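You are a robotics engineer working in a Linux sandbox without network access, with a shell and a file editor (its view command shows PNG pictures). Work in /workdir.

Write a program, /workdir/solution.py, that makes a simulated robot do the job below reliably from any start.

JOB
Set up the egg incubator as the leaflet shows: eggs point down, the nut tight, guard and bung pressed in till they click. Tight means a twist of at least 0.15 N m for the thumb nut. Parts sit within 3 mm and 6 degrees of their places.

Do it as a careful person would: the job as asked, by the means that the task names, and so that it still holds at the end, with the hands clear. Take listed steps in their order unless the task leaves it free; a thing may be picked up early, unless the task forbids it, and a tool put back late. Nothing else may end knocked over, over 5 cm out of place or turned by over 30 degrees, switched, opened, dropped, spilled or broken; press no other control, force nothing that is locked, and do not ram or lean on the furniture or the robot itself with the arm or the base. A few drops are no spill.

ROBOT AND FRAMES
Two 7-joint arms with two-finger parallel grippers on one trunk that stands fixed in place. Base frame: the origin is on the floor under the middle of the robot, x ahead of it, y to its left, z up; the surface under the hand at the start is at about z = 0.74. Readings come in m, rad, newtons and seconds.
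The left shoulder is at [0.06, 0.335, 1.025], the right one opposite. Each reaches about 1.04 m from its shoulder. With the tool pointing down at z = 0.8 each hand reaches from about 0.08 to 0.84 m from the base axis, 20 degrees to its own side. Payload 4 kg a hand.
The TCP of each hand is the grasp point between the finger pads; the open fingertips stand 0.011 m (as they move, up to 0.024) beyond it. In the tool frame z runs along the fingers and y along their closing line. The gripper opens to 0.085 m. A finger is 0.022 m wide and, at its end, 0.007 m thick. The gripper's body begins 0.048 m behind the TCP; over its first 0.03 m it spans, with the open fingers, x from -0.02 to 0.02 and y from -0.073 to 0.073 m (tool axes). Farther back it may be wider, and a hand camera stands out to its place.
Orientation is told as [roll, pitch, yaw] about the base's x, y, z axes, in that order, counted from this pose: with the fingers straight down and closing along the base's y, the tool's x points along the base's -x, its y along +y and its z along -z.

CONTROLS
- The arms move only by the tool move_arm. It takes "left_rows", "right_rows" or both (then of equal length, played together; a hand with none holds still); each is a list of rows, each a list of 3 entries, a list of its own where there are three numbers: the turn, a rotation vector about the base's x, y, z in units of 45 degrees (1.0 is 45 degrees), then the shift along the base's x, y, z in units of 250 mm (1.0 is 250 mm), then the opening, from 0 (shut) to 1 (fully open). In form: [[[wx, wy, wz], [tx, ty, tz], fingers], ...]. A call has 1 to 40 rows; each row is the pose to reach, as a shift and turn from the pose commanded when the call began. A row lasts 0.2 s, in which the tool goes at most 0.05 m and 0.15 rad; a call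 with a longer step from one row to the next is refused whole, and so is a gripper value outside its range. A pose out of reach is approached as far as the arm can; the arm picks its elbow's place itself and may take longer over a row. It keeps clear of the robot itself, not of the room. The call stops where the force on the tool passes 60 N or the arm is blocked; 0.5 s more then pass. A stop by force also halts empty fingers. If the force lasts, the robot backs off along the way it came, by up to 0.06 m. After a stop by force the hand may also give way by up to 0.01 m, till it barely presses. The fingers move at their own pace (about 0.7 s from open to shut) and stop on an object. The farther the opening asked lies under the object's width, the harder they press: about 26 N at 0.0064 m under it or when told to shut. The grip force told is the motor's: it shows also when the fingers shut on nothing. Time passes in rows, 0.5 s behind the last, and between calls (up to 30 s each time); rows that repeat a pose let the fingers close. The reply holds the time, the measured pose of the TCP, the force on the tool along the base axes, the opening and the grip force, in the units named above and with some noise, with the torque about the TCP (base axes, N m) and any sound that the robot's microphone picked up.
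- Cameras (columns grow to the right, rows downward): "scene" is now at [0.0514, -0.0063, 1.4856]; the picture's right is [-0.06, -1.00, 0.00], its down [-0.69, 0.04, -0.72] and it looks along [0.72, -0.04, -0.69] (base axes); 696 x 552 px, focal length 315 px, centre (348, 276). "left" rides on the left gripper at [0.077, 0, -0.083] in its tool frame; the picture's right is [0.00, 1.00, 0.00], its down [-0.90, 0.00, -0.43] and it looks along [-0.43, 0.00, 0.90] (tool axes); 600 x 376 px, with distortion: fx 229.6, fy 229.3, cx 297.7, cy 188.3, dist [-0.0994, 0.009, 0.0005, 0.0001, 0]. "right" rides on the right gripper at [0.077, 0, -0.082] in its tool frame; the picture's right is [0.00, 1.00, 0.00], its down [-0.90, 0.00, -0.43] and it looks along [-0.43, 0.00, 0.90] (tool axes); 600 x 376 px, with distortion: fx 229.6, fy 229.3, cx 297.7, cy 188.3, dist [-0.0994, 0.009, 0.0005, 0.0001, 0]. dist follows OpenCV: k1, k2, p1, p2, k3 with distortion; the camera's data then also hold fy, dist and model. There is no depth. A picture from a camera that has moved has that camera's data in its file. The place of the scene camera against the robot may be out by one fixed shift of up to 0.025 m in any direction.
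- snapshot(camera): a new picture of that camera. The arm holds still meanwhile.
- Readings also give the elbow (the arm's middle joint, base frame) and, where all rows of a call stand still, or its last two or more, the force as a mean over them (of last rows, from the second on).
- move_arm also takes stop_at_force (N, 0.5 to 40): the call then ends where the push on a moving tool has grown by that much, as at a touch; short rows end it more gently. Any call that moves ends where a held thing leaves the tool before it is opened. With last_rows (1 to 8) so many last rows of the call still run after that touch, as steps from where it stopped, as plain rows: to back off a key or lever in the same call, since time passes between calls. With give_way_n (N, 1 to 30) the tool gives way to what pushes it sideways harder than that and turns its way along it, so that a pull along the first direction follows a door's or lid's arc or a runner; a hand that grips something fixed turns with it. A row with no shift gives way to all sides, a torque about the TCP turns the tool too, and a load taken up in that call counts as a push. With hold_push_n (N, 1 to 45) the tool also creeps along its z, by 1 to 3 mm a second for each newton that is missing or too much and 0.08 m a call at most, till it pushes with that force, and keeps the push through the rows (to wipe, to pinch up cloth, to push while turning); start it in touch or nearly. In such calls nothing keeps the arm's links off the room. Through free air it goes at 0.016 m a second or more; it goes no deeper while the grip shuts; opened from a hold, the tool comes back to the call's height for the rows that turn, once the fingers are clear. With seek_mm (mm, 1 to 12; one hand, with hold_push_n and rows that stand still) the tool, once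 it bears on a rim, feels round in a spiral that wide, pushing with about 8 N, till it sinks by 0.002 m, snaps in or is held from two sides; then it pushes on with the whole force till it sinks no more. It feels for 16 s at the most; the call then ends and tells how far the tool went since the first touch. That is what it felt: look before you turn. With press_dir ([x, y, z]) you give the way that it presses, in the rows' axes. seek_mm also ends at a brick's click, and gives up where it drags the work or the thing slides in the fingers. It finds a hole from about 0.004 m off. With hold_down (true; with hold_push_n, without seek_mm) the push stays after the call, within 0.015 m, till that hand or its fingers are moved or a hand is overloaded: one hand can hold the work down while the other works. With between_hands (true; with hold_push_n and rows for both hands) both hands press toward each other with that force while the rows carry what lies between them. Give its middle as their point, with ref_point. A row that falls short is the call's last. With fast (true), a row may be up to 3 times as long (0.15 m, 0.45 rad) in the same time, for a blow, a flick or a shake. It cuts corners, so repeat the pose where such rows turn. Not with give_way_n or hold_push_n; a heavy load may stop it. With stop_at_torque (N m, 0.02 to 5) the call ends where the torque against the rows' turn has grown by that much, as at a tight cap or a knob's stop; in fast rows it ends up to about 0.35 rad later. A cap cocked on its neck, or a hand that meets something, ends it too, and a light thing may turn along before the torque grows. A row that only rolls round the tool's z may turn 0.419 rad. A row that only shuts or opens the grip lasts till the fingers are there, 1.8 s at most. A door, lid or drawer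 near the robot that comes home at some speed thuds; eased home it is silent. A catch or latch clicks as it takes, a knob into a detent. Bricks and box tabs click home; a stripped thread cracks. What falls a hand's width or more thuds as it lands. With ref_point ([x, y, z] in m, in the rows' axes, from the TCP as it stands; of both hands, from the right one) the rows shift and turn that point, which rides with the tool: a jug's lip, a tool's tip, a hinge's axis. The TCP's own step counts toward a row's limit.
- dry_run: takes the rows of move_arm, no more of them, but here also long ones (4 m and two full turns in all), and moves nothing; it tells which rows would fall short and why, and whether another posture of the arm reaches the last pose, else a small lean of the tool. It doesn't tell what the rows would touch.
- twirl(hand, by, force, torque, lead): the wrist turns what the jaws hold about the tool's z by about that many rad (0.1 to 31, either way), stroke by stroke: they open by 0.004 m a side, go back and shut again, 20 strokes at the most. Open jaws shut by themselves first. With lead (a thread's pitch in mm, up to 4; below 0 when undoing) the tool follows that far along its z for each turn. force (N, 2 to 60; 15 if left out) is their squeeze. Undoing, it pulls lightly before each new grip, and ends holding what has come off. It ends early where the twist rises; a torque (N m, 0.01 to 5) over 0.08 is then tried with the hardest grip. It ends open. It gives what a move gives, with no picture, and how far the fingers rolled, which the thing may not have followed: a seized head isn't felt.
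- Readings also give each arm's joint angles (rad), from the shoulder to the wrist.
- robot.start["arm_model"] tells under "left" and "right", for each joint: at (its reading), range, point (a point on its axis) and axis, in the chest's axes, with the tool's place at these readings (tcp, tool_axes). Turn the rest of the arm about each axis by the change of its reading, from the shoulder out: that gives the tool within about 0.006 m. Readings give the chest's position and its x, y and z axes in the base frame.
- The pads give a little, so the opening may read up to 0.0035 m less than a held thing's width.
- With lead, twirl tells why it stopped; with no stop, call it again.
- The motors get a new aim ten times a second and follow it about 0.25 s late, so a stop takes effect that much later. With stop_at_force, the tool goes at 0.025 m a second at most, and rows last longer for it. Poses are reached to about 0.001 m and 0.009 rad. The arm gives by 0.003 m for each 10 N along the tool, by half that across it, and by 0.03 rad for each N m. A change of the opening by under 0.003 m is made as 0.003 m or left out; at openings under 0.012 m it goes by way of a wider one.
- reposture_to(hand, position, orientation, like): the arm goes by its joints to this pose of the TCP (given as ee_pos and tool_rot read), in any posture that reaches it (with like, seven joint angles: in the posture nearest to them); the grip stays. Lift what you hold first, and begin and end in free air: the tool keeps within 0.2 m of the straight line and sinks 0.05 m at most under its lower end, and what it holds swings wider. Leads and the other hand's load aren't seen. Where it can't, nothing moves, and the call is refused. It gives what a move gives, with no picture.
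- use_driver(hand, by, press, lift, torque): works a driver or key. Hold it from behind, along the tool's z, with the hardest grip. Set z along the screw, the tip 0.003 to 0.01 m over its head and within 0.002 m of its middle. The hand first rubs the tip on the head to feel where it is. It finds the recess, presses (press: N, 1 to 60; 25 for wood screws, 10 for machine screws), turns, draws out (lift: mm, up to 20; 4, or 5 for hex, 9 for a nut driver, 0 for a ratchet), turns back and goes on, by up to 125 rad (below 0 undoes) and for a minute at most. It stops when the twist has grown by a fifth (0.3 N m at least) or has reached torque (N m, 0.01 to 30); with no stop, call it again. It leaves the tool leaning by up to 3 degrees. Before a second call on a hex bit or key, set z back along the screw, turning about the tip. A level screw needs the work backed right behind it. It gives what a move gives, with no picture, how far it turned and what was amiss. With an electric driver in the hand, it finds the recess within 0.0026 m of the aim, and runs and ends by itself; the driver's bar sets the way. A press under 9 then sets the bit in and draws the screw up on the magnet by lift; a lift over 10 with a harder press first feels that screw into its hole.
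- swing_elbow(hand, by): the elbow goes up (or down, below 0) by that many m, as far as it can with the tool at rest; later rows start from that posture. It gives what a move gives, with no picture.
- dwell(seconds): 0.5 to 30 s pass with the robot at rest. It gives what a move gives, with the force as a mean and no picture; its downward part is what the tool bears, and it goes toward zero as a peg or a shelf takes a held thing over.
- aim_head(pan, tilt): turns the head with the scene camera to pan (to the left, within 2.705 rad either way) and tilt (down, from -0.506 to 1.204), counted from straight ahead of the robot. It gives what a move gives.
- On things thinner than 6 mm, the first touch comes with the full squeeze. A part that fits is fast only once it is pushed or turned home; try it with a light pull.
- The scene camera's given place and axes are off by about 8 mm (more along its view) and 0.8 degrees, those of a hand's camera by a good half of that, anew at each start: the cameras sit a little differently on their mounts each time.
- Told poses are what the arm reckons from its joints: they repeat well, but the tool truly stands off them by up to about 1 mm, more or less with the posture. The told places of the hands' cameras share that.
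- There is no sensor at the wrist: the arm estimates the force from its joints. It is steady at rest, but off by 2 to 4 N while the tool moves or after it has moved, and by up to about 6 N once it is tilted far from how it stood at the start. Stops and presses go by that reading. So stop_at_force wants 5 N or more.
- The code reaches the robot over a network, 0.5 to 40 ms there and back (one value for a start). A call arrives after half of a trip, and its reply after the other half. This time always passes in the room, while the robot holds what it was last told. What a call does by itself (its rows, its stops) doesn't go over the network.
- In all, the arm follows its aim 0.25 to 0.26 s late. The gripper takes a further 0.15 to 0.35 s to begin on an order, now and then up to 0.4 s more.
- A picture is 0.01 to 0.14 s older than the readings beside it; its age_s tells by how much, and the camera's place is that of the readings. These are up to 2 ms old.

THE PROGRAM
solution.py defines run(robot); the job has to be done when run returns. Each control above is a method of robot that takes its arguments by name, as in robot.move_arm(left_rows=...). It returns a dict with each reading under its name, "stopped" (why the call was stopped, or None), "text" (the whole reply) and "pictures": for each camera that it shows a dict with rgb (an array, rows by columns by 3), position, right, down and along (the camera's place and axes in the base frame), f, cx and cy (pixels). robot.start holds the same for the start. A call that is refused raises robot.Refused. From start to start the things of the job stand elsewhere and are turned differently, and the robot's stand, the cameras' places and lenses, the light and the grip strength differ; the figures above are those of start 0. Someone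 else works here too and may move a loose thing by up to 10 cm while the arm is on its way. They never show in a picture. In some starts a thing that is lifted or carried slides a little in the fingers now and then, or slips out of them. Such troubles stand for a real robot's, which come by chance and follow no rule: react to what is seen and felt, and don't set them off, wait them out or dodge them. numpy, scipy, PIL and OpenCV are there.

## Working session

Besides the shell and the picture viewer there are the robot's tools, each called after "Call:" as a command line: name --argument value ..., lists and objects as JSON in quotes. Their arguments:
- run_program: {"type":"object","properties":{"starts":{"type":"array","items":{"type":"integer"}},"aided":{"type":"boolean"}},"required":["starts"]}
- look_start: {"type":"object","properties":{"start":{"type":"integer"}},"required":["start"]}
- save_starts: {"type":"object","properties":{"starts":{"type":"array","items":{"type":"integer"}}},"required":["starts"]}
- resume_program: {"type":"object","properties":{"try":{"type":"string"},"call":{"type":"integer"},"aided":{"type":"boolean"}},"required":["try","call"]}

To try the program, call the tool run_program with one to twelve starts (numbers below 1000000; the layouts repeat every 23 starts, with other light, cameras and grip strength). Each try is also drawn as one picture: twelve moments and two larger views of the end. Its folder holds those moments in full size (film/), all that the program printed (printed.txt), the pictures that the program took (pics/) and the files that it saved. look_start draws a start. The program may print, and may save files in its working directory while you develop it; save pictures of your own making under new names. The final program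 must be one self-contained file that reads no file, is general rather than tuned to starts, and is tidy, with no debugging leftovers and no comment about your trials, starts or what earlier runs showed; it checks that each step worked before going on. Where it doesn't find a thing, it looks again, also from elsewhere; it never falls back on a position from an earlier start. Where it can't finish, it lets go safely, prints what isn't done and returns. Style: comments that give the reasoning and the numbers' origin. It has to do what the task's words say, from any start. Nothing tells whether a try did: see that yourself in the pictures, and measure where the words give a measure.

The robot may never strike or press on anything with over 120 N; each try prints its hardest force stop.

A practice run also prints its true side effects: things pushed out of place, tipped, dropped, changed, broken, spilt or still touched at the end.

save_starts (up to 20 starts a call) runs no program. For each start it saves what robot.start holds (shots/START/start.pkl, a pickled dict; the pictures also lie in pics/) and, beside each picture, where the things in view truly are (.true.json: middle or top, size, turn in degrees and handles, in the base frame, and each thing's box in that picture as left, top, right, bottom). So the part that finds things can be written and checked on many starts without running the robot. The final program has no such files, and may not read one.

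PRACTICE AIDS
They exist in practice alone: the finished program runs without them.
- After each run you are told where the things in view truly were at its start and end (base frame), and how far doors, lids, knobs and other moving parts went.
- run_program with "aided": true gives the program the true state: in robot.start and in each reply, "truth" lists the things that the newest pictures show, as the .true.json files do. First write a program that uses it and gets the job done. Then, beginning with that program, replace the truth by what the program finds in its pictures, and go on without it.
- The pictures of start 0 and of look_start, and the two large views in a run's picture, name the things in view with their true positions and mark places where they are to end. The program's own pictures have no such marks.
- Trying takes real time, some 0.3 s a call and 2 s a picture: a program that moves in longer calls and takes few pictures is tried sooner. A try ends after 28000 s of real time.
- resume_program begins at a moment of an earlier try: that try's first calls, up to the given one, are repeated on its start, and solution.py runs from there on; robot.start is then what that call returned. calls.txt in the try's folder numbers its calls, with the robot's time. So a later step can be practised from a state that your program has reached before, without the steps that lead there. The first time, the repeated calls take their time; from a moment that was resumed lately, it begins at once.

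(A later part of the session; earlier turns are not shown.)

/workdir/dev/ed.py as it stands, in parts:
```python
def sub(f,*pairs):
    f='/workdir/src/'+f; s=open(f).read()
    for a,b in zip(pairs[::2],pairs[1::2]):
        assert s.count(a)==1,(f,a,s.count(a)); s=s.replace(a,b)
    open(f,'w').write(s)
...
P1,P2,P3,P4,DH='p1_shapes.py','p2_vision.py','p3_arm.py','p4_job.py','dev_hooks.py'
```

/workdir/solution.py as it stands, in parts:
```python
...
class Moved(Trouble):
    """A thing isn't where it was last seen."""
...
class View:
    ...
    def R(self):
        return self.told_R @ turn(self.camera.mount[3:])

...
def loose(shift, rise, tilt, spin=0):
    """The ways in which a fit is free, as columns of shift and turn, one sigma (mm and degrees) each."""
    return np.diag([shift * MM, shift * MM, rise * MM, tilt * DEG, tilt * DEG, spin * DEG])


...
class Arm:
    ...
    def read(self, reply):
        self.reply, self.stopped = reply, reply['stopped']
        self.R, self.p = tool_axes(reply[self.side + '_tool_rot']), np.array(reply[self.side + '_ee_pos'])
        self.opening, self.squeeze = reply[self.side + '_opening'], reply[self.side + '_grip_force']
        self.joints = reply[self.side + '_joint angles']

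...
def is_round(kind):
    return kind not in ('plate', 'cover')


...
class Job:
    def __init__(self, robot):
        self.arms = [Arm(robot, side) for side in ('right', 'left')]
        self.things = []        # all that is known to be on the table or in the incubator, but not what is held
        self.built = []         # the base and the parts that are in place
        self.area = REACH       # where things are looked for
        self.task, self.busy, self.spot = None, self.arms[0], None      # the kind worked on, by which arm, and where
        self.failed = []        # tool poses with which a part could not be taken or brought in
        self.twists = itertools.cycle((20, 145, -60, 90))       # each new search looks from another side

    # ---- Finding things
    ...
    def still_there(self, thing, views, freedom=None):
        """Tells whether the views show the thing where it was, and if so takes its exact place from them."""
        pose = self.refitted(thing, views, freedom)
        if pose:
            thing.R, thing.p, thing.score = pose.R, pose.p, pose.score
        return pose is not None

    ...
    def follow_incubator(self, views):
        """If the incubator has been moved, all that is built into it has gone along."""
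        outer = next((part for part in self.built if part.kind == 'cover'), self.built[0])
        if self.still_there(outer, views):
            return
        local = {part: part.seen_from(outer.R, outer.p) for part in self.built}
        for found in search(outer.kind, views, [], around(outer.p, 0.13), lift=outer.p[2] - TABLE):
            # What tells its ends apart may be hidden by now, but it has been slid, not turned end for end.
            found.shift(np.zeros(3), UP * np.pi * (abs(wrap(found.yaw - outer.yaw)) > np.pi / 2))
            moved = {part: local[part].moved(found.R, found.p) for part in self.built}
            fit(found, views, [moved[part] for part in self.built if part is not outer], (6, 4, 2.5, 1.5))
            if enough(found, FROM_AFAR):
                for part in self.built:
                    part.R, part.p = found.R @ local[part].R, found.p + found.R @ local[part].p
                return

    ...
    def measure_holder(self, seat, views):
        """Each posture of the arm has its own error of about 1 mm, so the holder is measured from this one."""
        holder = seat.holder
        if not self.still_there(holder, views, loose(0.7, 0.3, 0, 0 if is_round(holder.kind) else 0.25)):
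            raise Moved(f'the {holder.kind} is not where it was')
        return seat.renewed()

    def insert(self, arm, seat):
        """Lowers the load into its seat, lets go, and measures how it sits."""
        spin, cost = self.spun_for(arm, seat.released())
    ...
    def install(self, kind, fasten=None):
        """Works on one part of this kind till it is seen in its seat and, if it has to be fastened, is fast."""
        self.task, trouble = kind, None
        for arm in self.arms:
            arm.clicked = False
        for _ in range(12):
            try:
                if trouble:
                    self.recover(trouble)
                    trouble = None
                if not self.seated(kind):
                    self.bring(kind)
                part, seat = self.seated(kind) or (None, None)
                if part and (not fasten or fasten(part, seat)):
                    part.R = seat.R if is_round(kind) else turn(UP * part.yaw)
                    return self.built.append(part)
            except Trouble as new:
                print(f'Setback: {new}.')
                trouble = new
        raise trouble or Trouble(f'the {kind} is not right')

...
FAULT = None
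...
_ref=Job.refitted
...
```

```bash
cd /workdir && cat src/dev_hooks.py; cat dev/ed.py; cat dev/fault.sh; cat dev/resume.py; cat build.sh
```

```text
# ======================= development hooks (never in the final file) =======================
import pickle, time, traceback, base64, zlib
RESUME = None
ONLY = None
FAULT = None
_NAME={'incubator base':'base','water pot':'pot','egg plate':'plate','hatching egg':'egg','incubator cover':'cover','thermometer':'thermometer','pot guard':'guard','thumb nut':'nut','filler bung':'bung','egg stand':'stand','thermometer block':'block','leaflet':'leaflet'}
_H={'base':32,'pot':18,'plate':17,'egg':27.7,'cover':44,'thermometer':23.5,'guard':12.5,'nut':11,'bung':10,'stand':15,'block':15,'leaflet':0}
class D: drop=None; last=[]; rng=np.random.default_rng(); n=0; t=0; truth=[]; all={}; views=[]; job=None; f=None; t0=time.time()
def log(*a):
    if D.f is None: D.f=open('log.txt','a')
    D.f.write(f'{D.n:4d} {D.t:6.1f} '+' '.join(str(x) for x in a)+'\n'); D.f.flush()
def f1(v,k=1e3,d=1): return '('+','.join(f'{x*k:.{d}f}' for x in v)+')'
def cmp(t,T=None):
    if t is None: return 'None'
    c=[x for x in (D.truth if T is None else T) if _NAME.get(x['name'])==t.kind]; b=t.at(0,0,_H[t.kind])
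    s=f'{t.kind}:{t.score:.2f}{f1(t.p)} t{t.tilt/DEG:.1f}'
    if not c: return s
    x=min(c,key=lambda x:np.linalg.norm(x['centre']-b))
    s+=f" err{f1(b-x['centre'],d=1)} T{x['tilt']}"
    if t.kind in('base','plate','cover','stand'): s+=f" dy{wrap(t.yaw-x['yaw']*DEG)/DEG:.1f}"
    return s
def dump(t): return None if t is None else (t.kind,t.R.copy(),t.p.copy(),t.score)
class Spy:
    def __init__(s,r): s.r=r; s.start=r.start; s.Refused=r.Refused
    def __getattr__(s,name):
        def call(**kw):
            lose=False
            if name=='move_arm' and D.drop is not None and D.job.busy.load is not None and D.job.busy.side+'_rows' in kw:
                key=D.job.busy.side+'_rows'; rows=kw[key]
                if 'stop_at_force' in kw and D.drop>500:
                    d=np.r_[D.rng.uniform(-1,1,2)*0.02+0.03*unit(D.job.built[0].p-D.job.busy.p)[:2],-0.04]/0.25
                    kw={key:[[[0,0,0],(d*min(i/4,1)).tolist(),rows[0][2]+0.2*(i>5)] for i in range(1,11)]}; lose=True; D.drop=None; log('FAULT drop',D.job.busy.load.kind)
                elif 'stop_at_force' in kw: D.drop=None
                elif D.drop<len(rows):
                    rows=(rows+[rows[-1]]*4)[:D.drop+4]
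                    kw[key]=[[a,b,c if i<D.drop else min(1,c+0.2)] for i,(a,b,c) in enumerate(rows)]; lose=True; D.drop=None; log('FAULT drop',D.job.busy.load.kind)
                else: D.drop-=len(rows)
            try: rep=getattr(s.r,name)(**kw)
            except s.r.Refused as e: log('REFUSED',name,e); D.n+=1; raise
            D.n+=1; D.t=rep.get('t',D.t)
            if lose: rep=dict(rep,stopped='left the tool (dev)')
            if rep.get('truth') is not None and name=='snapshot':
                D.truth=rep['truth']
                for x in D.truth: D.all[tuple(x['centre'])]=x
            if name!='snapshot':
                h=kw.get('hand') or ('left' if 'left_rows' in kw else 'right')
                snd=[l for l in rep['text'].split('\n') if not l.startswith(('left_','right_','chest','head','t:','left joints','right joints','stopped'))]
                o={k:v for k,v in kw.items() if 'rows' not in k and k!='hand'}
                log('   .',name[:5],h[0],len(kw.get(h+'_rows',[])),o or '',f1(rep[h+'_ee_pos']),f1(rep[h+'_tool_rot'],1/DEG),'F',f1(rep[h+'_force'],1),'op',round(rep[h+'_opening']*1e3,1),rep[h+'_grip_force'],
                    'q',f1(rep[h+'_joint angles'],1) if (len(kw.get(h+'_rows',[]))>7 or name in('swing_elbow','reposture_to')) and 'stop_at_force' not in kw else '', ('M'+f1(rep[h+'_moment'],1,2)) if name=='twirl' else '',(rep['stopped'] or '')[:110],snd or '')
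            return rep
        return call
def wrapm(cls,name,after):
    old=getattr(cls,name)
    def new(self,*a,**k):
        r=old(self,*a,**k); after(self,r,*a,**k); return r
    setattr(cls,name,new)
def _look(arm,v):
    v.n=D.n
    D.views.append(dict(n=D.n,side=arm.side,R=arm.R,p=arm.p,opening=arm.opening,held=dump(v.held),cam=arm.camera.__dict__,things=[dump(t) for t in D.job.things],truth=D.truth))
    log('look',arm.side)
wrapm(Arm,'look',_look)
_ref=Job.refitted
def refitted(self,thing,views,freedom=None):
    r=_ref(self,thing,views,freedom)
    log('refit',[v.n for v in views],cmp(r) if r else 'LOST '+cmp(thing)+f' rate {rate(thing.copy(),views,[t for t in self.things if t is not thing]):.2f}','moved',f1(r.middle-thing.middle) if r else ''); return r
Job.refitted=refitted
_lal=Job.look_at_load; _os=outline_shift
def outline_shift(v,a,b):
    D.slip=(_os(v,a,b),b); return D.slip[0]
def look_at_load(self,arm):
    a=arm.held; a0=arm.load; v=_lal(self,arm); b=D.slip[1]
    log('load',cmp(a),f'px {D.slip[0]:.2f} slip',f1(b.middle-a.middle),f1(rotation_between(a.R,b.R)@arm.R,1/DEG),'illus',f1(arm.illusion[0]),f1(arm.illusion[1],1/DEG),'' if a0 is arm.load else 'APPLIED '+cmp(v.held)); return v
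Job.look_at_load=look_at_load
_low=Job.lower
def lower(self,arm,R,p,seat):
    e=arm.p-p; er=rotation_between(R,arm.R); r=_low(self,arm,R,p,seat)
    log('lower',seat.kind,r,'before',f1(e),f1(er,1/DEG),'after',f1(arm.p-p),'F',f1(arm.reply[arm.side+'_force'],1),'stop' if arm.stopped else ''); return r
Job.lower=lower
wrapm(Job,'inspect',lambda s,r,p,st,v:log('inspect',cmp(p),'off seat',f1(p.middle-st.renewed().middle),'dyaw',round(wrap(p.yaw-st.renewed().yaw)/DEG,1)))
wrapm(Job,'look_closer',lambda s,r,h,v,l:log('CLOSER',cmp(h,list(D.all.values())),'->',cmp(s.things[-1]) if s.things[-1].kind==h.kind else None))
wrapm(Job,'calibrate',lambda s,r,arm:log('calib',arm.side,cmp(r[0]),f1(arm.camera.mount)))
def _all(s,*a): 
    for t in s.things: log('   thing',cmp(t,list(D.all.values())))
wrapm(Job,'survey',_all); wrapm(Job,'look_around',_all)
_rise=Arm.rise
def rise(self,by=HOVER):
    if FAULT and self.load is not None and D.last.count(D.step)<FAULT.get('repeat',1):
        D.last.append(D.step)
        if D.rng.random()<FAULT['drop']: D.drop=int(D.rng.choice(FAULT.get('rows',[1,2,2,3,3,4,5,7,9,11,14,18,22])))
        elif self.load.kind=='egg' and D.rng.random()<FAULT['tilt']: D.tilt=True
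    return _rise(self,by)
Arm.rise=rise
D.tilt=False
_tf=Job.tool_for
def tool_for(self,arm,goal,spin,above=0):
    if D.tilt is True: a=D.rng.uniform(0,7); D.tilt=np.array([np.cos(a),np.sin(a),0])*D.rng.uniform(3,10)*DEG; log('FAULT tilt',f1(D.tilt,1/DEG))
    if D.tilt is not False: goal=goal.copy(); goal.shift(np.cross(D.tilt,UP*9*MM),D.tilt)
    return _tf(self,arm,goal,spin,above)
Job.tool_for=tool_for
_lg=Job.let_go
def let_go(self,arm): D.tilt=False; D.drop=None; return _lg(self,arm)
Job.let_go=let_go
wrapm(Job,'draw_out',lambda s,r,p:log('DRAWN',cmp(p)))
_pm=plan_move
def plan_move(*a):
    t=time.process_time(); p=_pm(*a)
    if FAULT and a[1][0].kind in FAULT.get('draw',()) and ('draw',D.step) not in D.last:
        D.last.append(('draw',D.step)); a[1].sort(key=lambda t:-t.tilt); p=None
    if not p: log('PLAN none'); return p
    log('PLAN',p.thing.kind,f1(p.thing.p),p.arm.side,f'cost {p.cost:.1f} w {p.width*1e3:.0f} room {p.room*1e3:.0f}',type(p.goal).__name__,f1(p.goal.p),f't{p.goal.tilt/DEG:.0f}',f'{time.process_time()-t:.1f}s'); return p
_print=print
def print(*a): log('PRINT',*a); _print(*a)
def _state(job,k):
    return dict(k=k,n=D.n,area=np.packbits(job.area),start={**D.start,**{k:v for a in job.arms for k,v in a.reply.items() if k.startswith(a.side)}},things=[dump(t) for t in job.things],built=[job.things.index(t) for t in job.built],arms=[dict(cam=dict(a.camera.__dict__),asked=a.asked,parked=a.parked) for a in job.arms])
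def run(robot):
    spy=Spy(robot)
    if RESUME:
        spy.start={**pickle.loads(zlib.decompress(base64.b64decode(RESUME)))['start'],**robot.start}
    D.start={k:v for k,v in spy.start.items() if k not in('pictures','truth','text')}
    job=D.job=Job(spy); k0=0; states=[]
    if RESUME:
        st=pickle.loads(zlib.decompress(base64.b64decode(RESUME))); k0=st['k']; D.n=st['n']
        job.area=np.unpackbits(st['area'])[:REACH.size].reshape(REACH.shape)>0 if 'area' in st else REACH; job.things=[Thing(*t[:3]) for t in st['things']]; job.built=[job.things[i] for i in st['built']]
        for a,x in zip(job.arms,st['arms']): a.camera.__dict__.update(x['cam']); a.asked=x['asked']; a.parked=x['parked']
    steps=job.steps()
    try:
        for k,(name,step) in enumerate(steps):
            if k<k0 or (FAULT and k not in FAULT.get('steps',[k])): continue
            if ONLY and k>=ONLY: break
            D.step=k; states.append(_state(job,k)); log('STEP',k,name,f'cpu {time.process_time():.0f} real {time.time()-D.t0:.0f}')
            try: step()
            except Trouble as e:
                print('Stopped:',e,'at',name)
                if not (FAULT and ('steps' in FAULT or name.startswith('egg'))): break
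            finally: pickle.dump(dict(views=D.views,states=states),open('dev.pkl','wb'))
        else: print('done',f'sim {D.t:.0f} cpu {time.process_time():.0f} real {time.time()-D.t0:.0f}')
        states.append(_state(job,k+1)); job.finish()
    except Exception: print(traceback.format_exc())
    pickle.dump(dict(views=D.views,states=states),open('dev.pkl','wb'))
def sub(f,*pairs):
    f='/workdir/src/'+f; s=open(f).read()
    for a,b in zip(pairs[::2],pairs[1::2]):
        assert s.count(a)==1,(f,a,s.count(a)); s=s.replace(a,b)
    open(f,'w').write(s)
def between(f,a,b,new):
    f='/workdir/src/'+f; s=open(f).read(); i=s.index(a); j=s.index(b,i); open(f,'w').write(s[:i]+new+s[j:])
P1,P2,P3,P4,DH='p1_shapes.py','p2_vision.py','p3_arm.py','p4_job.py','dev_hooks.py'
#!/bin/bash
# fault.sh "dict(drop=..,tilt=..,steps=[..],rows=[..],repeat=n)"
cd /workdir; ./build.sh dev; sed -i "s/^FAULT = None/FAULT = $1/" solution.py; grep -n '^FAULT' solution.py
import sys,pickle,zlib,base64,subprocess
subprocess.run(['/workdir/build.sh','dev'])
st=next(s for s in pickle.load(open(f'/workdir/runs/{sys.argv[1]}/dev.pkl','rb'))['states'] if s['k']==int(sys.argv[2]))
s=open('/workdir/solution.py').read().replace('RESUME = None','RESUME = '+repr(base64.b64encode(zlib.compress(pickle.dumps(st))).decode()))
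if len(sys.argv)>3: s=s.replace('ONLY = None','ONLY = '+sys.argv[3])
open('/workdir/solution.py','w').write(s); print('call',st['n'])
#!/bin/bash
# build.sh [dev]  -> solution.py
cd /workdir
cat src/p1_shapes.py src/p2_vision.py src/p3_arm.py src/p4_job.py > solution.py
if [ "$1" = dev ]; then cat src/dev_hooks.py >> solution.py; fi
python3 -m py_compile solution.py && wc -l solution.py
```

```bash
cd /workdir && python3 - <<'E'
exec(open('dev/ed.py').read())
sub(P4,
"""        self.failed = []        # tool poses with which a part could not be taken or brought in
""","""        self.failed = []        # tool poses with which a part could not be taken or brought in
        self.doubted = None     # a holder that seemed to have moved, and has not been found to
""",
"""        if self.still_there(outer, views):
            return
        local =""","""        if self.still_there(outer, views):
            return
        self.doubted = None
        local =""",
"""        holder = seat.holder
        if not self.still_there(holder, views, loose(0.7, 0.3, 0, 0 if is_round(holder.kind) else 0.25)):
            raise Moved(f'the {holder.kind} is not where it was')
""","""        holder = seat.holder
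        seen = self.still_there(holder, views, loose(0.7, 0.3, 0, 0 if is_round(holder.kind) else 0.25))
        # If a look round has just shown it unmoved, the fault is the view's: the clear cover shows badly edge-on.
        if not seen and holder is not self.doubted:
            self.doubted = holder
            raise Moved(f'the {holder.kind} is not where it was')
""",
"self.task, trouble = kind, None","self.task, self.doubted, trouble = kind, None, None")
sub(DH,"""    r=_ref(self,thing,views,freedom)
""","""    r=_ref(self,thing,views,freedom)
    if FAULT and FAULT.get('blind') and thing.kind=='cover' and any(v.hand.R[2,2]>-0.6 for v in views): r=None
""")
E
python3 dev/resume.py 033_start131 13 && sed -i "s/^FAULT = None/FAULT = dict(drop=0,tilt=0,blind=1)/" solution.py; grep -n '^FAULT' solution.py
```

```text
2059 solution.py
call 341
1923:FAULT = dict(drop=0,tilt=0,blind=1)
```

Call:
resume_program --try "033_start131" --call 341

```text
start 131: the program ran to its end; ended at 795 s after 23 calls; force stops 0; side effects: none; picture: runs/036_start131/film.png
truly, at the start (base frame, m): incubator base middle [0.505, -0.09, 0.772], turned 1.0 degrees; water pot middle [0.382, 0.054, 0.758], turned -10.0 degrees; egg plate middle [0.484, -0.293, 0.757], turned -16.0 degrees; hatching egg middle [0.755, -0.439, 0.768], turned 12.0 degrees; hatching egg middle [0.825, -0.356, 0.768], turned 107.0 degrees; hatching egg middle [0.758, -0.194, 0.768], turned -26.0 degrees; hatching egg middle [0.54, -0.453, 0.768], turned 44.0 degrees; hatching egg middle [0.678, -0.263, 0.78], turned -1.0 degrees; hatching egg middle [0.679, -0.558, 0.768], turned 40.0 degrees; incubator cover middle [0.548, 0.362, 0.784], turned 165.0 degrees; thermometer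 middle [0.55, -0.572, 0.755], turned -60.0 degrees; pot guard middle [0.73, 0.178, 0.752], turned -150.0 degrees; thumb nut middle [0.508, 0.125, 0.751], turned -28.0 degrees; filler bung middle [0.704, -0.051, 0.75], turned 112.0 degrees; thermometer block middle [0.64, -0.475, 0.755], turned -90.0 degrees; egg stand middle [0.71, -0.325, 0.755], turned -90.0 degrees
truly, at the end (base frame, m): incubator base middle [0.506, -0.09, 0.772], turned 1.0 degrees; water pot middle [0.405, -0.091, 0.78], turned 66.0 degrees; egg plate middle [0.536, -0.09, 0.799], turned 1.0 degrees; hatching egg middle [0.473, -0.059, 0.798], turned 60.0 degrees; hatching egg middle [0.598, -0.121, 0.798], turned -118.0 degrees; hatching egg middle [0.597, -0.057, 0.798], turned -55.0 degrees; hatching egg middle [0.536, -0.122, 0.798], turned -119.0 degrees; hatching egg middle [0.474, -0.123, 0.798], turned 91.0 degrees; hatching egg middle [0.535, -0.058, 0.798], turned -93.0 degrees; incubator cover middle [0.505, -0.09, 0.826], turned 1.0 degrees; thermometer middle [0.6, -0.088, 0.839], turned -166.0 degrees; pot guard middle [0.405, -0.091, 0.804], turned 76.0 degrees; thumb nut middle [0.567, -0.09, 0.799], turned -60.0 degrees; filler bung middle [0.405, -0.092, 0.854], turned 112.0 degrees; thermometer block middle [0.64, -0.475, 0.755], turned -90.0 degrees; cage block middle [0.52, 0.975, 0.755], turned -90.0 degrees
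done sim 791 cpu 3 real 535
```

```bash
cd /workdir && cut -c1-200 runs/036_start131/log.txt | head -60; grep -n "PLAN" runs/033_start131/log.txt | tail -2
```

```text
 341    0.0 STEP 13 the thermometer cpu 1 real 501
 341    0.0 PLAN thermometer (568.7,-559.0,754.5) right cost 8.1 w 30 room 12 Seat (599.8,-89.0,816.9) t0 0.4s
 342  750.0    . move_ r 16  (524.9,-586.8,840.5) (-0.4,37.4,-148.5) F (2.3,-0.1,0.3) op 42.3 0.1 q (-1.1,0.8,-0.4,1.8,-0.7,0.6,1.9)   
 343  750.0 look right
 343  750.0 refit [343] thermometer:0.65(568.5,-559.7,754.5) t90.0 moved (-1.0,0.5,0.0)
 344  751.0    . move_ r 2  (523.0,-586.0,827.0) (0.4,37.5,-149.8) F (1.8,-1.7,-1.9) op 42.3 0.0 q    
 345  751.9    . move_ r 2  (523.3,-584.9,816.3) (-0.5,37.3,-150.3) F (0.4,-0.3,-0.9) op 42.3 0.0 q    
 346  754.6    . move_ r 11 {'stop_at_force': 10} (523.1,-586.1,771.5) (-0.2,37.7,-150.6) F (1.1,-2.5,1.0) op 42.3 0.1 q    
 347  754.6 look right
 347  754.6 refit [347] thermometer:0.64(568.8,-560.1,756.3) t90.6 moved (0.3,-0.4,1.4)
 347  754.6 refit [343, 347] thermometer:0.63(568.6,-560.1,755.5) t90.0 moved (0.2,-0.4,1.0)
 348  756.1    . move_ r 1  (523.1,-586.1,771.7) (-0.2,37.8,-150.6) F (0.6,-2.2,3.1) op 30.0 18.4 q    
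 349  757.9    . move_ r 6  (522.9,-585.8,841.0) (-0.2,37.7,-150.6) F (0.0,0.8,-0.9) op 30.0 17.7 q    
 350  765.4    . move_ r 33  (604.3,-105.5,939.2) (0.2,-52.5,105.5) F (0.1,-0.2,1.2) op 30.0 18.3 q (0.1,0.9,0.2,1.2,-1.0,1.6,-0.9)   
 351  765.4 look right
 351  765.4 load thermometer:0.00(599.9,-89.7,886.8) t0.3 px 0.40 slip (-0.5,1.2,-0.3) (-0.1,0.6,0.1) illus (0.8,0.1,-0.9) (0.0,0.3,0.0) 
 351  765.4 refit [351] cover:0.34(504.5,-89.8,781.8) t0.0 moved (-0.4,0.5,-0.1)
 352  767.4    . move_ r 6 {'stop_at_force': 12} (603.7,-104.0,916.4) (0.4,-51.8,105.0) F (0.7,-0.7,0.3) op 30.0 17.9 q    
 353  767.4 look right
 353  767.4 load thermometer:0.00(599.5,-88.8,863.8) t0.4 px 0.39 slip (-0.4,1.2,-0.5) (-0.1,1.0,0.1) illus (0.8,0.1,-0.9) (0.0,0.3,0.0) 
 353  767.4 refit [351, 353] cover:0.31(505.0,-89.9,781.9) t0.0 moved (0.6,-0.2,0.1)
 354  768.7    . move_ r 2  (604.0,-104.0,912.3) (0.1,-52.3,105.2) F (0.5,0.4,-0.8) op 30.0 17.9 q    
 355  769.6    . move_ r 2  (605.1,-105.1,909.3) (0.1,-52.3,105.2) F (1.1,0.4,-0.4) op 30.0 18.3 q    
 356  770.6    . move_ r 2  (604.2,-104.6,905.2) (1.2,-52.0,104.9) F (0.6,-1.6,-2.6) op 30.0 18.4 q    
 357  777.1    . move_ r 30 {'stop_at_force': 5} (604.4,-104.6,876.3) (-0.1,-52.0,105.2) F (-0.3,0.5,1.7) op 30.0 17.7 q    
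 357  777.1 lower thermometer True before (-0.2,0.0,35.8) (-0.3,0.5,0.5) after (0.0,0.0,6.9) F (-0.3,0.5,1.7) 
 358  778.2    . move_ r 1  (604.4,-104.6,876.5) (-0.2,-52.0,105.2) F (-0.4,0.5,1.8) op 36.9 0.0 q    
 359  779.9    . move_ r 6  (604.5,-104.8,946.9) (-0.2,-52.0,105.2) F (0.4,0.7,-0.5) op 36.9 0.1 q    
 360  786.4    . move_ r 28  (599.5,-88.8,909.7) (0.2,-0.3,-135.9) F (0.6,0.9,-0.2) op 85.3 0.1 q (0.5,0.8,0.1,1.1,-0.1,1.2,0.4)   
 361  786.4 look right
 362  790.8    . move_ r 18  (600.1,-89.0,909.8) (-0.1,0.0,104.3) F (0.4,0.7,-0.8) op 85.3 0.0 q (0.7,0.8,0.6,1.2,-0.4,1.3,-1.5)   
 363  790.8 look right
 363  790.8 refit [361, 363] cover:0.60(505.1,-89.9,782.1) t0.0 moved (0.1,-0.0,0.2)
 363  790.8 inspect thermometer:0.77(599.7,-88.1,817.2) t0.1 off seat (-0.4,0.5,0.1) dyaw -0.3
 363  790.8 PRINT done sim 791 cpu 3 real 535
 364  794.8    . move_ r 15  (396.8,-619.7,980.2) (0.1,0.3,139.9) F (1.3,1.5,0.5) op 85.3 0.1 q (-0.3,0.4,0.6,1.6,-0.2,1.2,0.2)   
497: 312  694.5 PLAN bung (703.1,-50.9,740.0) right cost 4.2 w 27 room 12 Seat (404.5,-92.6,844.1) t0 0.8s
539: 341  745.3 PLAN thermometer (568.7,-559.0,754.5) right cost 8.1 w 30 room 12 Seat (599.8,-89.0,816.9) t0 0.4s
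```

```bash
cd /workdir && sed -i 's/v.hand.R\[2,2\]>-0.6/v.hand.R[2,2]>-0.8/' src/dev_hooks.py && python3 dev/resume.py 033_start131 13 && sed -i "s/^FAULT = None/FAULT = dict(drop=0,tilt=0,blind=1)/" solution.py; grep -n '^FAULT' solution.py
```

```text
2059 solution.py
call 341
1923:FAULT = dict(drop=0,tilt=0,blind=1)
```

Call:
resume_program --try "033_start131" --call 341

```text
start 131: the program ran to its end; ended at 820 s after 31 calls; force stops 0; side effects: none; picture: runs/037_start131/film.png
truly, at the start (base frame, m): incubator base middle [0.505, -0.09, 0.772], turned 1.0 degrees; water pot middle [0.382, 0.054, 0.758], turned -10.0 degrees; egg plate middle [0.484, -0.293, 0.757], turned -16.0 degrees; hatching egg middle [0.755, -0.439, 0.768], turned 12.0 degrees; hatching egg middle [0.825, -0.356, 0.768], turned 107.0 degrees; hatching egg middle [0.758, -0.194, 0.768], turned -26.0 degrees; hatching egg middle [0.54, -0.453, 0.768], turned 44.0 degrees; hatching egg middle [0.678, -0.263, 0.78], turned -1.0 degrees; hatching egg middle [0.679, -0.558, 0.768], turned 40.0 degrees; incubator cover middle [0.548, 0.362, 0.784], turned 165.0 degrees; thermometer middle [0.55, -0.572, 0.755], turned -60.0 degrees; pot guard middle [0.73, 0.178, 0.752], turned -150.0 degrees; thumb nut middle [0.508, 0.125, 0.751], turned -28.0 degrees; filler bung middle [0.704, -0.051, 0.75], turned 112.0 degrees; thermometer block middle [0.64, -0.475, 0.755], turned -90.0 degrees; egg stand middle [0.71, -0.325, 0.755], turned -90.0 degrees
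truly, at the end (base frame, m): incubator base middle [0.506, -0.09, 0.772], turned 1.0 degrees; water pot middle [0.405, -0.091, 0.78], turned 66.0 degrees; egg plate middle [0.536, -0.09, 0.799], turned 1.0 degrees; hatching egg middle [0.473, -0.059, 0.798], turned 60.0 degrees; hatching egg middle [0.598, -0.121, 0.798], turned -118.0 degrees; hatching egg middle [0.597, -0.057, 0.798], turned -55.0 degrees; hatching egg middle [0.536, -0.122, 0.798], turned -119.0 degrees; hatching egg middle [0.474, -0.123, 0.798], turned 91.0 degrees; hatching egg middle [0.535, -0.058, 0.798], turned -93.0 degrees; incubator cover middle [0.505, -0.09, 0.826], turned 1.0 degrees; thermometer middle [0.599, -0.089, 0.839], turned -165.0 degrees; pot guard middle [0.405, -0.091, 0.804], turned 76.0 degrees; thumb nut middle [0.567, -0.09, 0.799], turned -60.0 degrees; filler bung middle [0.405, -0.092, 0.854], turned 112.0 degrees; thermometer block middle [0.64, -0.475, 0.755], turned -90.0 degrees; cage block middle [0.52, 0.975, 0.755], turned -90.0 degrees
Setback: the cover is not where it was.
done sim 815 cpu 4 real 53
```

```bash
cd /workdir && grep -v "   thing" runs/037_start131/log.txt | grep -v "    \. " | cut -c1-170 | head -60
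```

```text
 341    0.0 STEP 13 the thermometer cpu 0 real 1
 341    0.0 PLAN thermometer (568.7,-559.0,754.5) right cost 8.1 w 30 room 12 Seat (599.8,-89.0,816.9) t0 0.4s
 343  749.8 look right
 343  749.8 refit [343] thermometer:0.64(568.5,-559.6,754.5) t90.0 moved (-0.9,0.6,0.0)
 347  754.4 look right
 347  754.4 refit [347] thermometer:0.66(568.9,-560.0,756.7) t91.3 moved (0.4,-0.4,1.2)
 347  754.4 refit [343, 347] thermometer:0.64(568.7,-560.1,755.5) t90.0 moved (0.2,-0.5,1.0)
 351  765.2 look right
 351  765.2 load thermometer:0.00(600.6,-90.1,887.5) t0.2 px 0.44 slip (-0.5,1.0,-0.3) (-0.1,0.6,0.1) illus (0.7,0.0,-0.7) (0.0,0.5,0.0) 
 351  765.2 refit [351] LOST cover:0.00(504.8,-90.2,781.9) t0.0 rate 0.35 moved 
 351  765.2 PRINT Setback: the cover is not where it was.
 355  778.8 look right
 357  782.7 look right
 357  782.7 refit [355, 357] cover:0.72(504.6,-90.0,781.9) t0.0 moved (-0.2,0.2,0.0)
 359  789.4 look right
 359  789.4 load thermometer:0.00(599.0,-88.5,886.6) t0.5 px 0.47 slip (-0.5,1.0,-0.4) (-0.1,0.5,0.1) illus (0.7,0.0,-0.7) (0.0,0.5,0.0) 
 359  789.4 refit [359] LOST cover:0.72(504.6,-90.0,781.9) t0.0 rate 0.31 moved 
 361  791.3 look right
 361  791.3 load thermometer:0.00(599.7,-89.1,864.1) t0.2 px 0.47 slip (-0.4,1.1,-0.3) (-0.1,0.2,0.1) illus (0.7,0.0,-0.7) (0.0,0.5,0.0) 
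 361  791.3 refit [359, 361] LOST cover:0.72(504.6,-90.0,781.9) t0.0 rate 0.30 moved 
 365  801.3 lower thermometer True before (0.2,-0.2,36.7) (-0.4,-0.2,-0.3) after (-0.1,-0.6,7.0) F (0.5,1.4,0.7) 
 369  810.9 look right
 371  815.3 look right
 371  815.3 refit [369, 371] cover:0.62(505.1,-89.9,782.1) t0.0 moved (0.5,0.2,0.2)
 371  815.3 inspect thermometer:0.77(599.2,-88.1,817.3) t0.0 off seat (-0.9,0.4,0.2) dyaw 0.1
 371  815.3 PRINT done sim 815 cpu 4 real 53
```

```bash
cd /workdir && cat src/p1_shapes.py
```

```text
"""Sets up the egg incubator in the order of its leaflet.

Pot, guard, egg plate, thumb nut, six eggs, cover, bung and thermometer are each found by colour, measured by
fitting their outline to the hand cameras' pictures, carried by whichever hand can do it, and checked in place.
"""
import contextlib
import functools
import itertools

import cv2
import numpy as np
from scipy.ndimage import gaussian_filter1d
from scipy.spatial.transform import Rotation

MM = 1e-3
DEG = np.pi / 180
TABLE = 0.74
UP = np.array([0.0, 0.0, 1.0])


class Trouble(Exception):
    """A step went wrong; the text says how."""


class Moved(Trouble):
    """A thing isn't where it was last seen."""


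def turn(vector):
    return Rotation.from_rotvec(vector).as_matrix()


def wrap(angle):
    return (angle + np.pi) % (2 * np.pi) - np.pi


def unit(v):
    return v / np.linalg.norm(v, axis=-1, keepdims=True)


def ramp(x, low, high):
    return np.clip((x - low) / (high - low), 0, 1)


# ---------------------------------------------------------------------------------------------------------------
# Shapes. Sizes are in mm, measured on the parts in close pictures from several sides. A part's origin is the
# middle of its foot, with z up as it stands in the finished incubator.
# ---------------------------------------------------------------------------------------------------------------

def box(x, y, z0, z1, half_x, half_y):
    """A solid: its middle, its half sizes, whether it is round about z, and the radius of its edges."""
    return [x, y, (z0 + z1) / 2, half_x, half_y, (z1 - z0) / 2, 0, 0]


def drum(x, y, z0, z1, radius, edge=0):
    return [x, y, (z0 + z1) / 2, radius, radius, (z1 - z0) / 2, 1, edge]


def circle(x, y, z, radius, n=40):
    a = np.arange(n) * 2 * np.pi / n
    return np.c_[x + radius * np.cos(a), y + radius * np.sin(a), np.full(n, z)]


def tube(x, y, z0, z1, radius):
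    return np.vstack([circle(x, y, z0, radius), circle(x, y, z1, radius)])


def corners(half_x, half_y, *heights):
    return np.array([[i * half_x, j * half_y, z] for z in heights for i in (-1, 1) for j in (-1, 1)], float)


class Outline:
    """The convex outline of some points, and what its edge looks like.

    The picture's `channel` is higher inside than outside if sign is 1, lower if it is -1. `colour` is the part's
    colour beside the edge. Edges lower than `above` lie in the part's own shadow and would bias a fit.
    """

    def __init__(self, points, channel, colour=None, sign=1, above=-1, gap=3.0):
        self.points = np.asarray(points) * MM
        self.channel, self.colour, self.sign, self.above, self.gap = channel, colour, sign, above * MM, gap


class Shape:
    """A kind of thing: solids to keep clear of, outlines to fit, and the coloured patch that gives it away."""

    def __init__(self, solids, outlines=(), middle=0, patch=None, clear=()):
        table = np.array(solids, float)
        self.centres, self.halves, self.edges = table[:, :3] * MM, table[:, 3:6] * MM, table[:, 7] * MM
        self.round = table[:, 6] > 0
        self.opaque = np.array([k not in clear for k in range(len(table))])
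        self.outlines, self.patch = outlines, patch
        self.middle = UP * middle * MM
        self.radius = np.max(np.linalg.norm(np.abs(self.centres - self.middle) + self.halves, axis=1))
        self.low, self.high = (self.centres - self.halves).min(0), (self.centres + self.halves).max(0)

    def distance(self, points, opaque_only=False):
        """Signed distance of points, given in the shape's own frame, from its solids."""
        best = np.full(points.shape[:-1], 1.0)
        for k in np.flatnonzero(self.opaque | (not opaque_only)):
            d = np.abs(points - self.centres[k])
            half = self.halves[k] - self.edges[k]
            if self.round[k]:
                parts = [np.hypot(d[..., 0], d[..., 1]) - half[0], d[..., 2] - half[2]]
            else:
                parts = [d[..., i] - half[i] for i in range(3)]
            outside = np.sqrt(sum(np.maximum(q, 0) ** 2 for q in parts))
            best = np.minimum(best, outside + np.minimum(np.maximum.reduce(parts), 0) - self.edges[k])
        return best


def skin(centre, half, step):
    """Points on the faces of a box, at most `step` apart."""
    axes = [np.linspace(-h, h, int(np.ceil(2 * h / step)) + 1) for h in half]
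    grid = np.stack(np.meshgrid(*axes), -1).reshape(-1, 3)
    return centre + grid[np.any(np.abs(grid) == half, 1)]


EGG_WAIST = 32.5        # how far from its point an egg is widest


def egg_points():
    t = np.linspace(0.1, np.pi - 0.1, 26)
    radii = 21.1 * np.sin(t) * (1 - 0.14 * np.cos(t) + 0.04 * np.cos(t) ** 2)
    return np.vstack([circle(0, 0, z, r, 32) for z, r in zip(28.8 * (1 - np.cos(t)), radii)])


POSTS = [(-57, 0), (117, 0), (61, 0), (61, 51), (61, -51), (-1, 51), (-1, -51)]
EGG_HOLES = [(x, y) for x in (0, -62, 62) for y in (-32, 32)]
STAND_HOLES = [(x, y) for x in (0, -62, 62) for y in (-30, 30)]

# patch = (colour, height, half length, half width); no half width means that it is round.
SHAPES = {
    'base': Shape(
        [box(0, 0, 0, 22, 140, 80), drum(-100, 0, 22, 30, 27), drum(61, 0, 42, 64, 3)]
        + [box(0, s * 75, 0, 42, 140, 5) for s in (-1, 1)] + [box(s * 135, 0, 0, 42, 5, 80) for s in (-1, 1)]
        + [box(0, s * 78, 0, 50.5, 140, 2) for s in (-1, 1)] + [box(s * 138, 0, 0, 50.5, 2, 80) for s in (-1, 1)]
        + [drum(x, y, 22, 42, 6) for x, y in POSTS] + [drum(-1, s * 51, 42, 53, 3) for s in (-1, 1)],
        [Outline(corners(140, 80, 2, 50.5), 'yellow', 'yellow', above=45, gap=5),
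         Outline(tube(-100, 0, 23, 30, 27.3), 'white', above=28),
         Outline(circle(-100, 0, 30, 23.3), 'white', sign=-1)]
        + [Outline(tube(x, y, 23.5, 41.2, 6.3), 'white', above=27) for x, y in POSTS],
        25, ('yellow', 50, 140, 80)),
    'plate': Shape(
        [box(0, 0, 0, 6, 93, 62), drum(-31, 0, 6, 34, 8)],
        [Outline(corners(93, 62, 0, 5.8), 'green', 'green', above=5, gap=5),
         Outline(tube(-31, 0, 6, 34, 8), 'any', above=12)]
        + [Outline(circle(x, y, 5.8, 17.8), 'green', 'green', -1, gap=4) for x, y in EGG_HOLES]
        + [Outline(circle(x, y, 5.8, 3.3), 'green', sign=-1, gap=1.5) for x, y in ((31, 0), (-31, 51), (-31, -51))],
        10, ('green', 6, 93, 62)),
    'pot': Shape(
        [drum(0, 0, 0, 36, 23)],
        [Outline(tube(0, 0, 0.5, 36.5, 22.8), 'blue', 'blue', above=4),
         Outline(circle(0, 0, 36.3, 19.5), 'light', 'blue', -1)],
        18, ('blue', 25, 24)),
    'guard': Shape(
        [drum(0, 0, 0, 6, 19), drum(0, 0, 6, 9, 23), drum(0, 0, 9, 25, 8)],
        [Outline(circle(0, 0, 9, 23.1), 'white', 'white', gap=2),
         Outline(circle(0, 0, 25, 6.6), 'any', gap=2)],
        12, ('white', 10, 22)),
    'nut': Shape(
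        [drum(0, 0, 0, 8, 7.4), drum(0, 0, 8, 22, 13)],
        [Outline(circle(0, 0, 22.2, 13.1), 'any', 'grey', gap=2), Outline(circle(0, 0, 22.2, 3.4), 'any', gap=2),
         Outline(tube(0, 0, 8.8, 22, 13.3), 'any', gap=3), Outline(tube(0, 0, 0.2, 8, 7.4), 'any', 'grey', gap=3)],
        11, ('grey', 19, 14)),
    'bung': Shape(
        [drum(0, 0, 0, 6, 10), drum(0, 0, 6, 20, 13.3)],
        [Outline(np.vstack([tube(0, 0, 6.2, 19, 13.2), circle(0, 0, 20, 12.2)]), 'any', 'blue', gap=2),
         Outline(tube(0, 0, 0.3, 6, 9.8), 'any', 'blue', gap=2)],
        10, ('blue', 16, 14)),
    'egg': Shape(
        [drum(0, 0, 9.5, 57.5, 21.3, 21), drum(0, 0, 0, 34, 16.3, 16)],
        [Outline(egg_points(), 'hue', 'shell', gap=2.5)],
        30, ('shell', 32, 21)),
    'cover': Shape(
        [box(0, 0, 0, 68, 135, 75), box(0, 0, 68, 88, 30, 6)],
        [Outline(corners(29.5, 6, 68, 87.8), 'yellow', 'yellow'),
         Outline(corners(135, 75, 0, 68), 'blue', above=60, gap=6),
         Outline(circle(-100, 0, 68, 17), 'blue'), Outline(circle(-100, 0, 68, 13.4), 'blue', sign=-1),
         Outline(circle(95, 0, 68, 7.3), 'dark', gap=2), Outline(circle(95, 0, 68, 5.4), 'dark', sign=-1, gap=2)],
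        44, ('yellow', 84, 30, 8), clear=[0]),
    'thermometer': Shape(
        [drum(0, 0, 33, 46.5, 15), drum(0, 0, 0, 33, 1.8)],
        [Outline(tube(0, 0, 33, 46.3, 14.8), 'any', gap=2), Outline(tube(0, 0, 0.5, 33, 1.6), 'any', gap=2)],
        39.7, ('metal', 18, 12)),
    'stand': Shape(
        [box(0, 0, 0, 30, 93, 60)],
        [Outline(corners(93, 60, 30), 'light', 'wood', gap=5)]
        + [Outline(circle(x, y, 30, 18), 'light', 'wood', -1, gap=4) for x, y in STAND_HOLES],
        15, ('wood', 30, 93, 60)),
    'block': Shape(
        [box(0, 0, 0, 30, 25, 25)],
        [Outline(corners(25, 25, 30), 'light', 'wood'), Outline(circle(0, 0, 30, 2.5), 'dark', gap=1.5)],
        15, ('wood', 30, 25, 25)),
    # The leaflet is an A3 board that leans back on its strut; its origin is the middle of its lower edge.
    # It is found less exactly than the parts, so it is given 6 to 12 mm more all round.
    'leaflet': Shape([box(57, 0, 0, 300, 63, 222)], middle=150),
}


class Thing:
    """A shape at a place: axes R and origin p in the robot's base frame."""

    def __init__(self, kind, R, p, shape=None):
        self.kind, self.R, self.p = kind, np.array(R, float), np.array(p, float)
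        self.shape = shape or SHAPES[kind]
        self.score = self.seen = self.evidence = 0.0      # how pictures bear it out: see rate

    def copy(self):
        return Thing(self.kind, self.R, self.p, self.shape)

    def at(self, *mm):
        return self.p + self.R @ np.array(mm) * MM

    @property
    def middle(self):
        return self.p + self.R @ self.shape.middle

    @property
    def yaw(self):
        return np.arctan2(self.R[1, 0], self.R[0, 0])

    @property
    def tilt(self):
        return np.arccos(np.clip(self.R[2, 2], -1, 1))

    @property
    def points(self):
        return np.vstack([outline.points for outline in self.shape.outlines]) @ self.R.T + self.p

    def shift(self, by, rotation=np.zeros(3)):
        """Moves the thing and turns it about its middle."""
        middle = self.middle + by
        self.R = turn(rotation) @ self.R
        self.p = middle - self.R @ self.shape.middle

    def distance(self, points, opaque_only=False):
        return self.shape.distance((points - self.p) @ self.R, opaque_only)

    def gap(self, points, far=40 * MM):
        """As distance, but quick for many points, since it doesn't tell how much more than `far` it is."""
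        gaps = np.full(points.shape[:-1], far)
        near = np.sum((points - self.middle) ** 2, -1) < (self.shape.radius + far) ** 2
        local = (points[near] - self.p) @ self.R
        boxed = np.all((local > self.shape.low - far) & (local < self.shape.high + far), 1)
        near[near] = boxed
        gaps[near] = np.minimum(self.shape.distance(local[boxed]), far)
        return gaps

    def moved(self, R, p):
        """This thing in an outer frame, in which its present frame has axes R and origin p."""
        return Thing(self.kind, R @ self.R, p + R @ self.p, self.shape)

    def seen_from(self, R, p):
        """This thing in the frame with axes R and origin p."""
        return self.moved(R.T, -R.T @ p)


# How each kind can rest on the table: the tilt of its axis (degrees) and the height of its middle (mm).
# The thermometer lies on the rim of its head, with or without the tip of its stem, or stands on its dial.
RESTS = {'egg': [(0, 30), (56, 23.2), (79, 20.5), (102, 21.2), (138, 24.5), (180, 26)],
         'thermometer': [(68, 16), (90, 14.5), (180, 7)], 'pot': [(0, 18), (90, 23), (180, 18)],
         'nut': [(0, 11), (90, 12), (180, 11)], 'bung': [(0, 10), (90, 13.3), (180, 10)]}


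def resting(kind, xy, yaw=0.0, rest=None):
    """A thing on the table with its middle over xy; if it lies, its top points along yaw."""
    tilt, height = rest or (0, SHAPES[kind].middle[2] / MM)
    R = turn(UP * yaw) @ turn([0, tilt * DEG, 0])
    return Thing(kind, R, np.array([xy[0], xy[1], TABLE + height * MM]) - R @ SHAPES[kind].middle)


def holder_seats(kind, things):
    """The free places in the egg stand, where an egg's point is 12 mm over the table, or in the thermometer's block."""
    seats = {('egg', 'stand'): [(x, y, 12) for x, y in STAND_HOLES], ('thermometer', 'block'): [(0, 0, 4)]}
    places = [Thing(kind, np.eye(3), holder.at(*seat)) for holder in things
              for seat in seats.get((kind, holder.kind), [])]
    return [place for place in places if all(t.kind != kind or t.distance(place.middle) > 10 * MM for t in things)]


def finger_reach(opening):
    """How far the fingertips stand beyond the TCP: they swing on 57 mm links, from 11 mm open to 24 mm shut."""
    swing = (opening / 2 - 5 * MM) / (57.15 * MM)
    return min(24 * MM, 11 * MM + 57.15 * MM * (np.sqrt(1 - swing ** 2) - 0.755))


def hand_solids(opening):
    """The hand in its tool frame (mm), measured with the other hand's camera; the fingers come first."""
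    face, tip = opening / 2 / MM, finger_reach(opening) / MM

    def span(side, y0, y1, z0, z1, half_x):
        return box(0, side * (y0 + y1) / 2, z0, z1, half_x, (y1 - y0) / 2)

    fingers = [solid for s in (-1, 1) for solid in (
        span(s, face, face + 7.5, tip - 38, tip, 11), span(s, face + 7, face + 13.5, tip - 40, tip - 6, 7),
        span(s, face, face + 17, tip - 50, tip - 35, 14), span(s, face + 5, face + 32, tip - 58, tip - 42, 14),
        span(s, 10, min(70, face + 44), -92, tip - 54, 19))]
    return fingers + [box(0, 0, -100, -48, 21, 38), drum(0, 0, -230, -100, 39), box(-45, 0, -121, -83, 10, 19),
                      box(83, 0, -115, -82, 17, 16), box(60, 0, -172, -135, 25, 46)]


def hand_points(opening):
    """Points on the hand's surface (tool frame) for tests of clearance: close together on the fingers' ends,
    and 4 mm outside the rest, which is less well known and swings farther."""
    points = []
    for k, solid in enumerate(np.array(hand_solids(opening), float)):
        centre, half = solid[:3], solid[3:6]
        grid = skin(centre, half, 8) if k < 10 and k % 5 < 2 else skin(centre, half + 4 * (k % 5 == 4 or k > 9), 26)
        points.append(grid[grid[:, 2] > centre[2] + half[2] - 45])
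    return np.vstack(points) * MM
```

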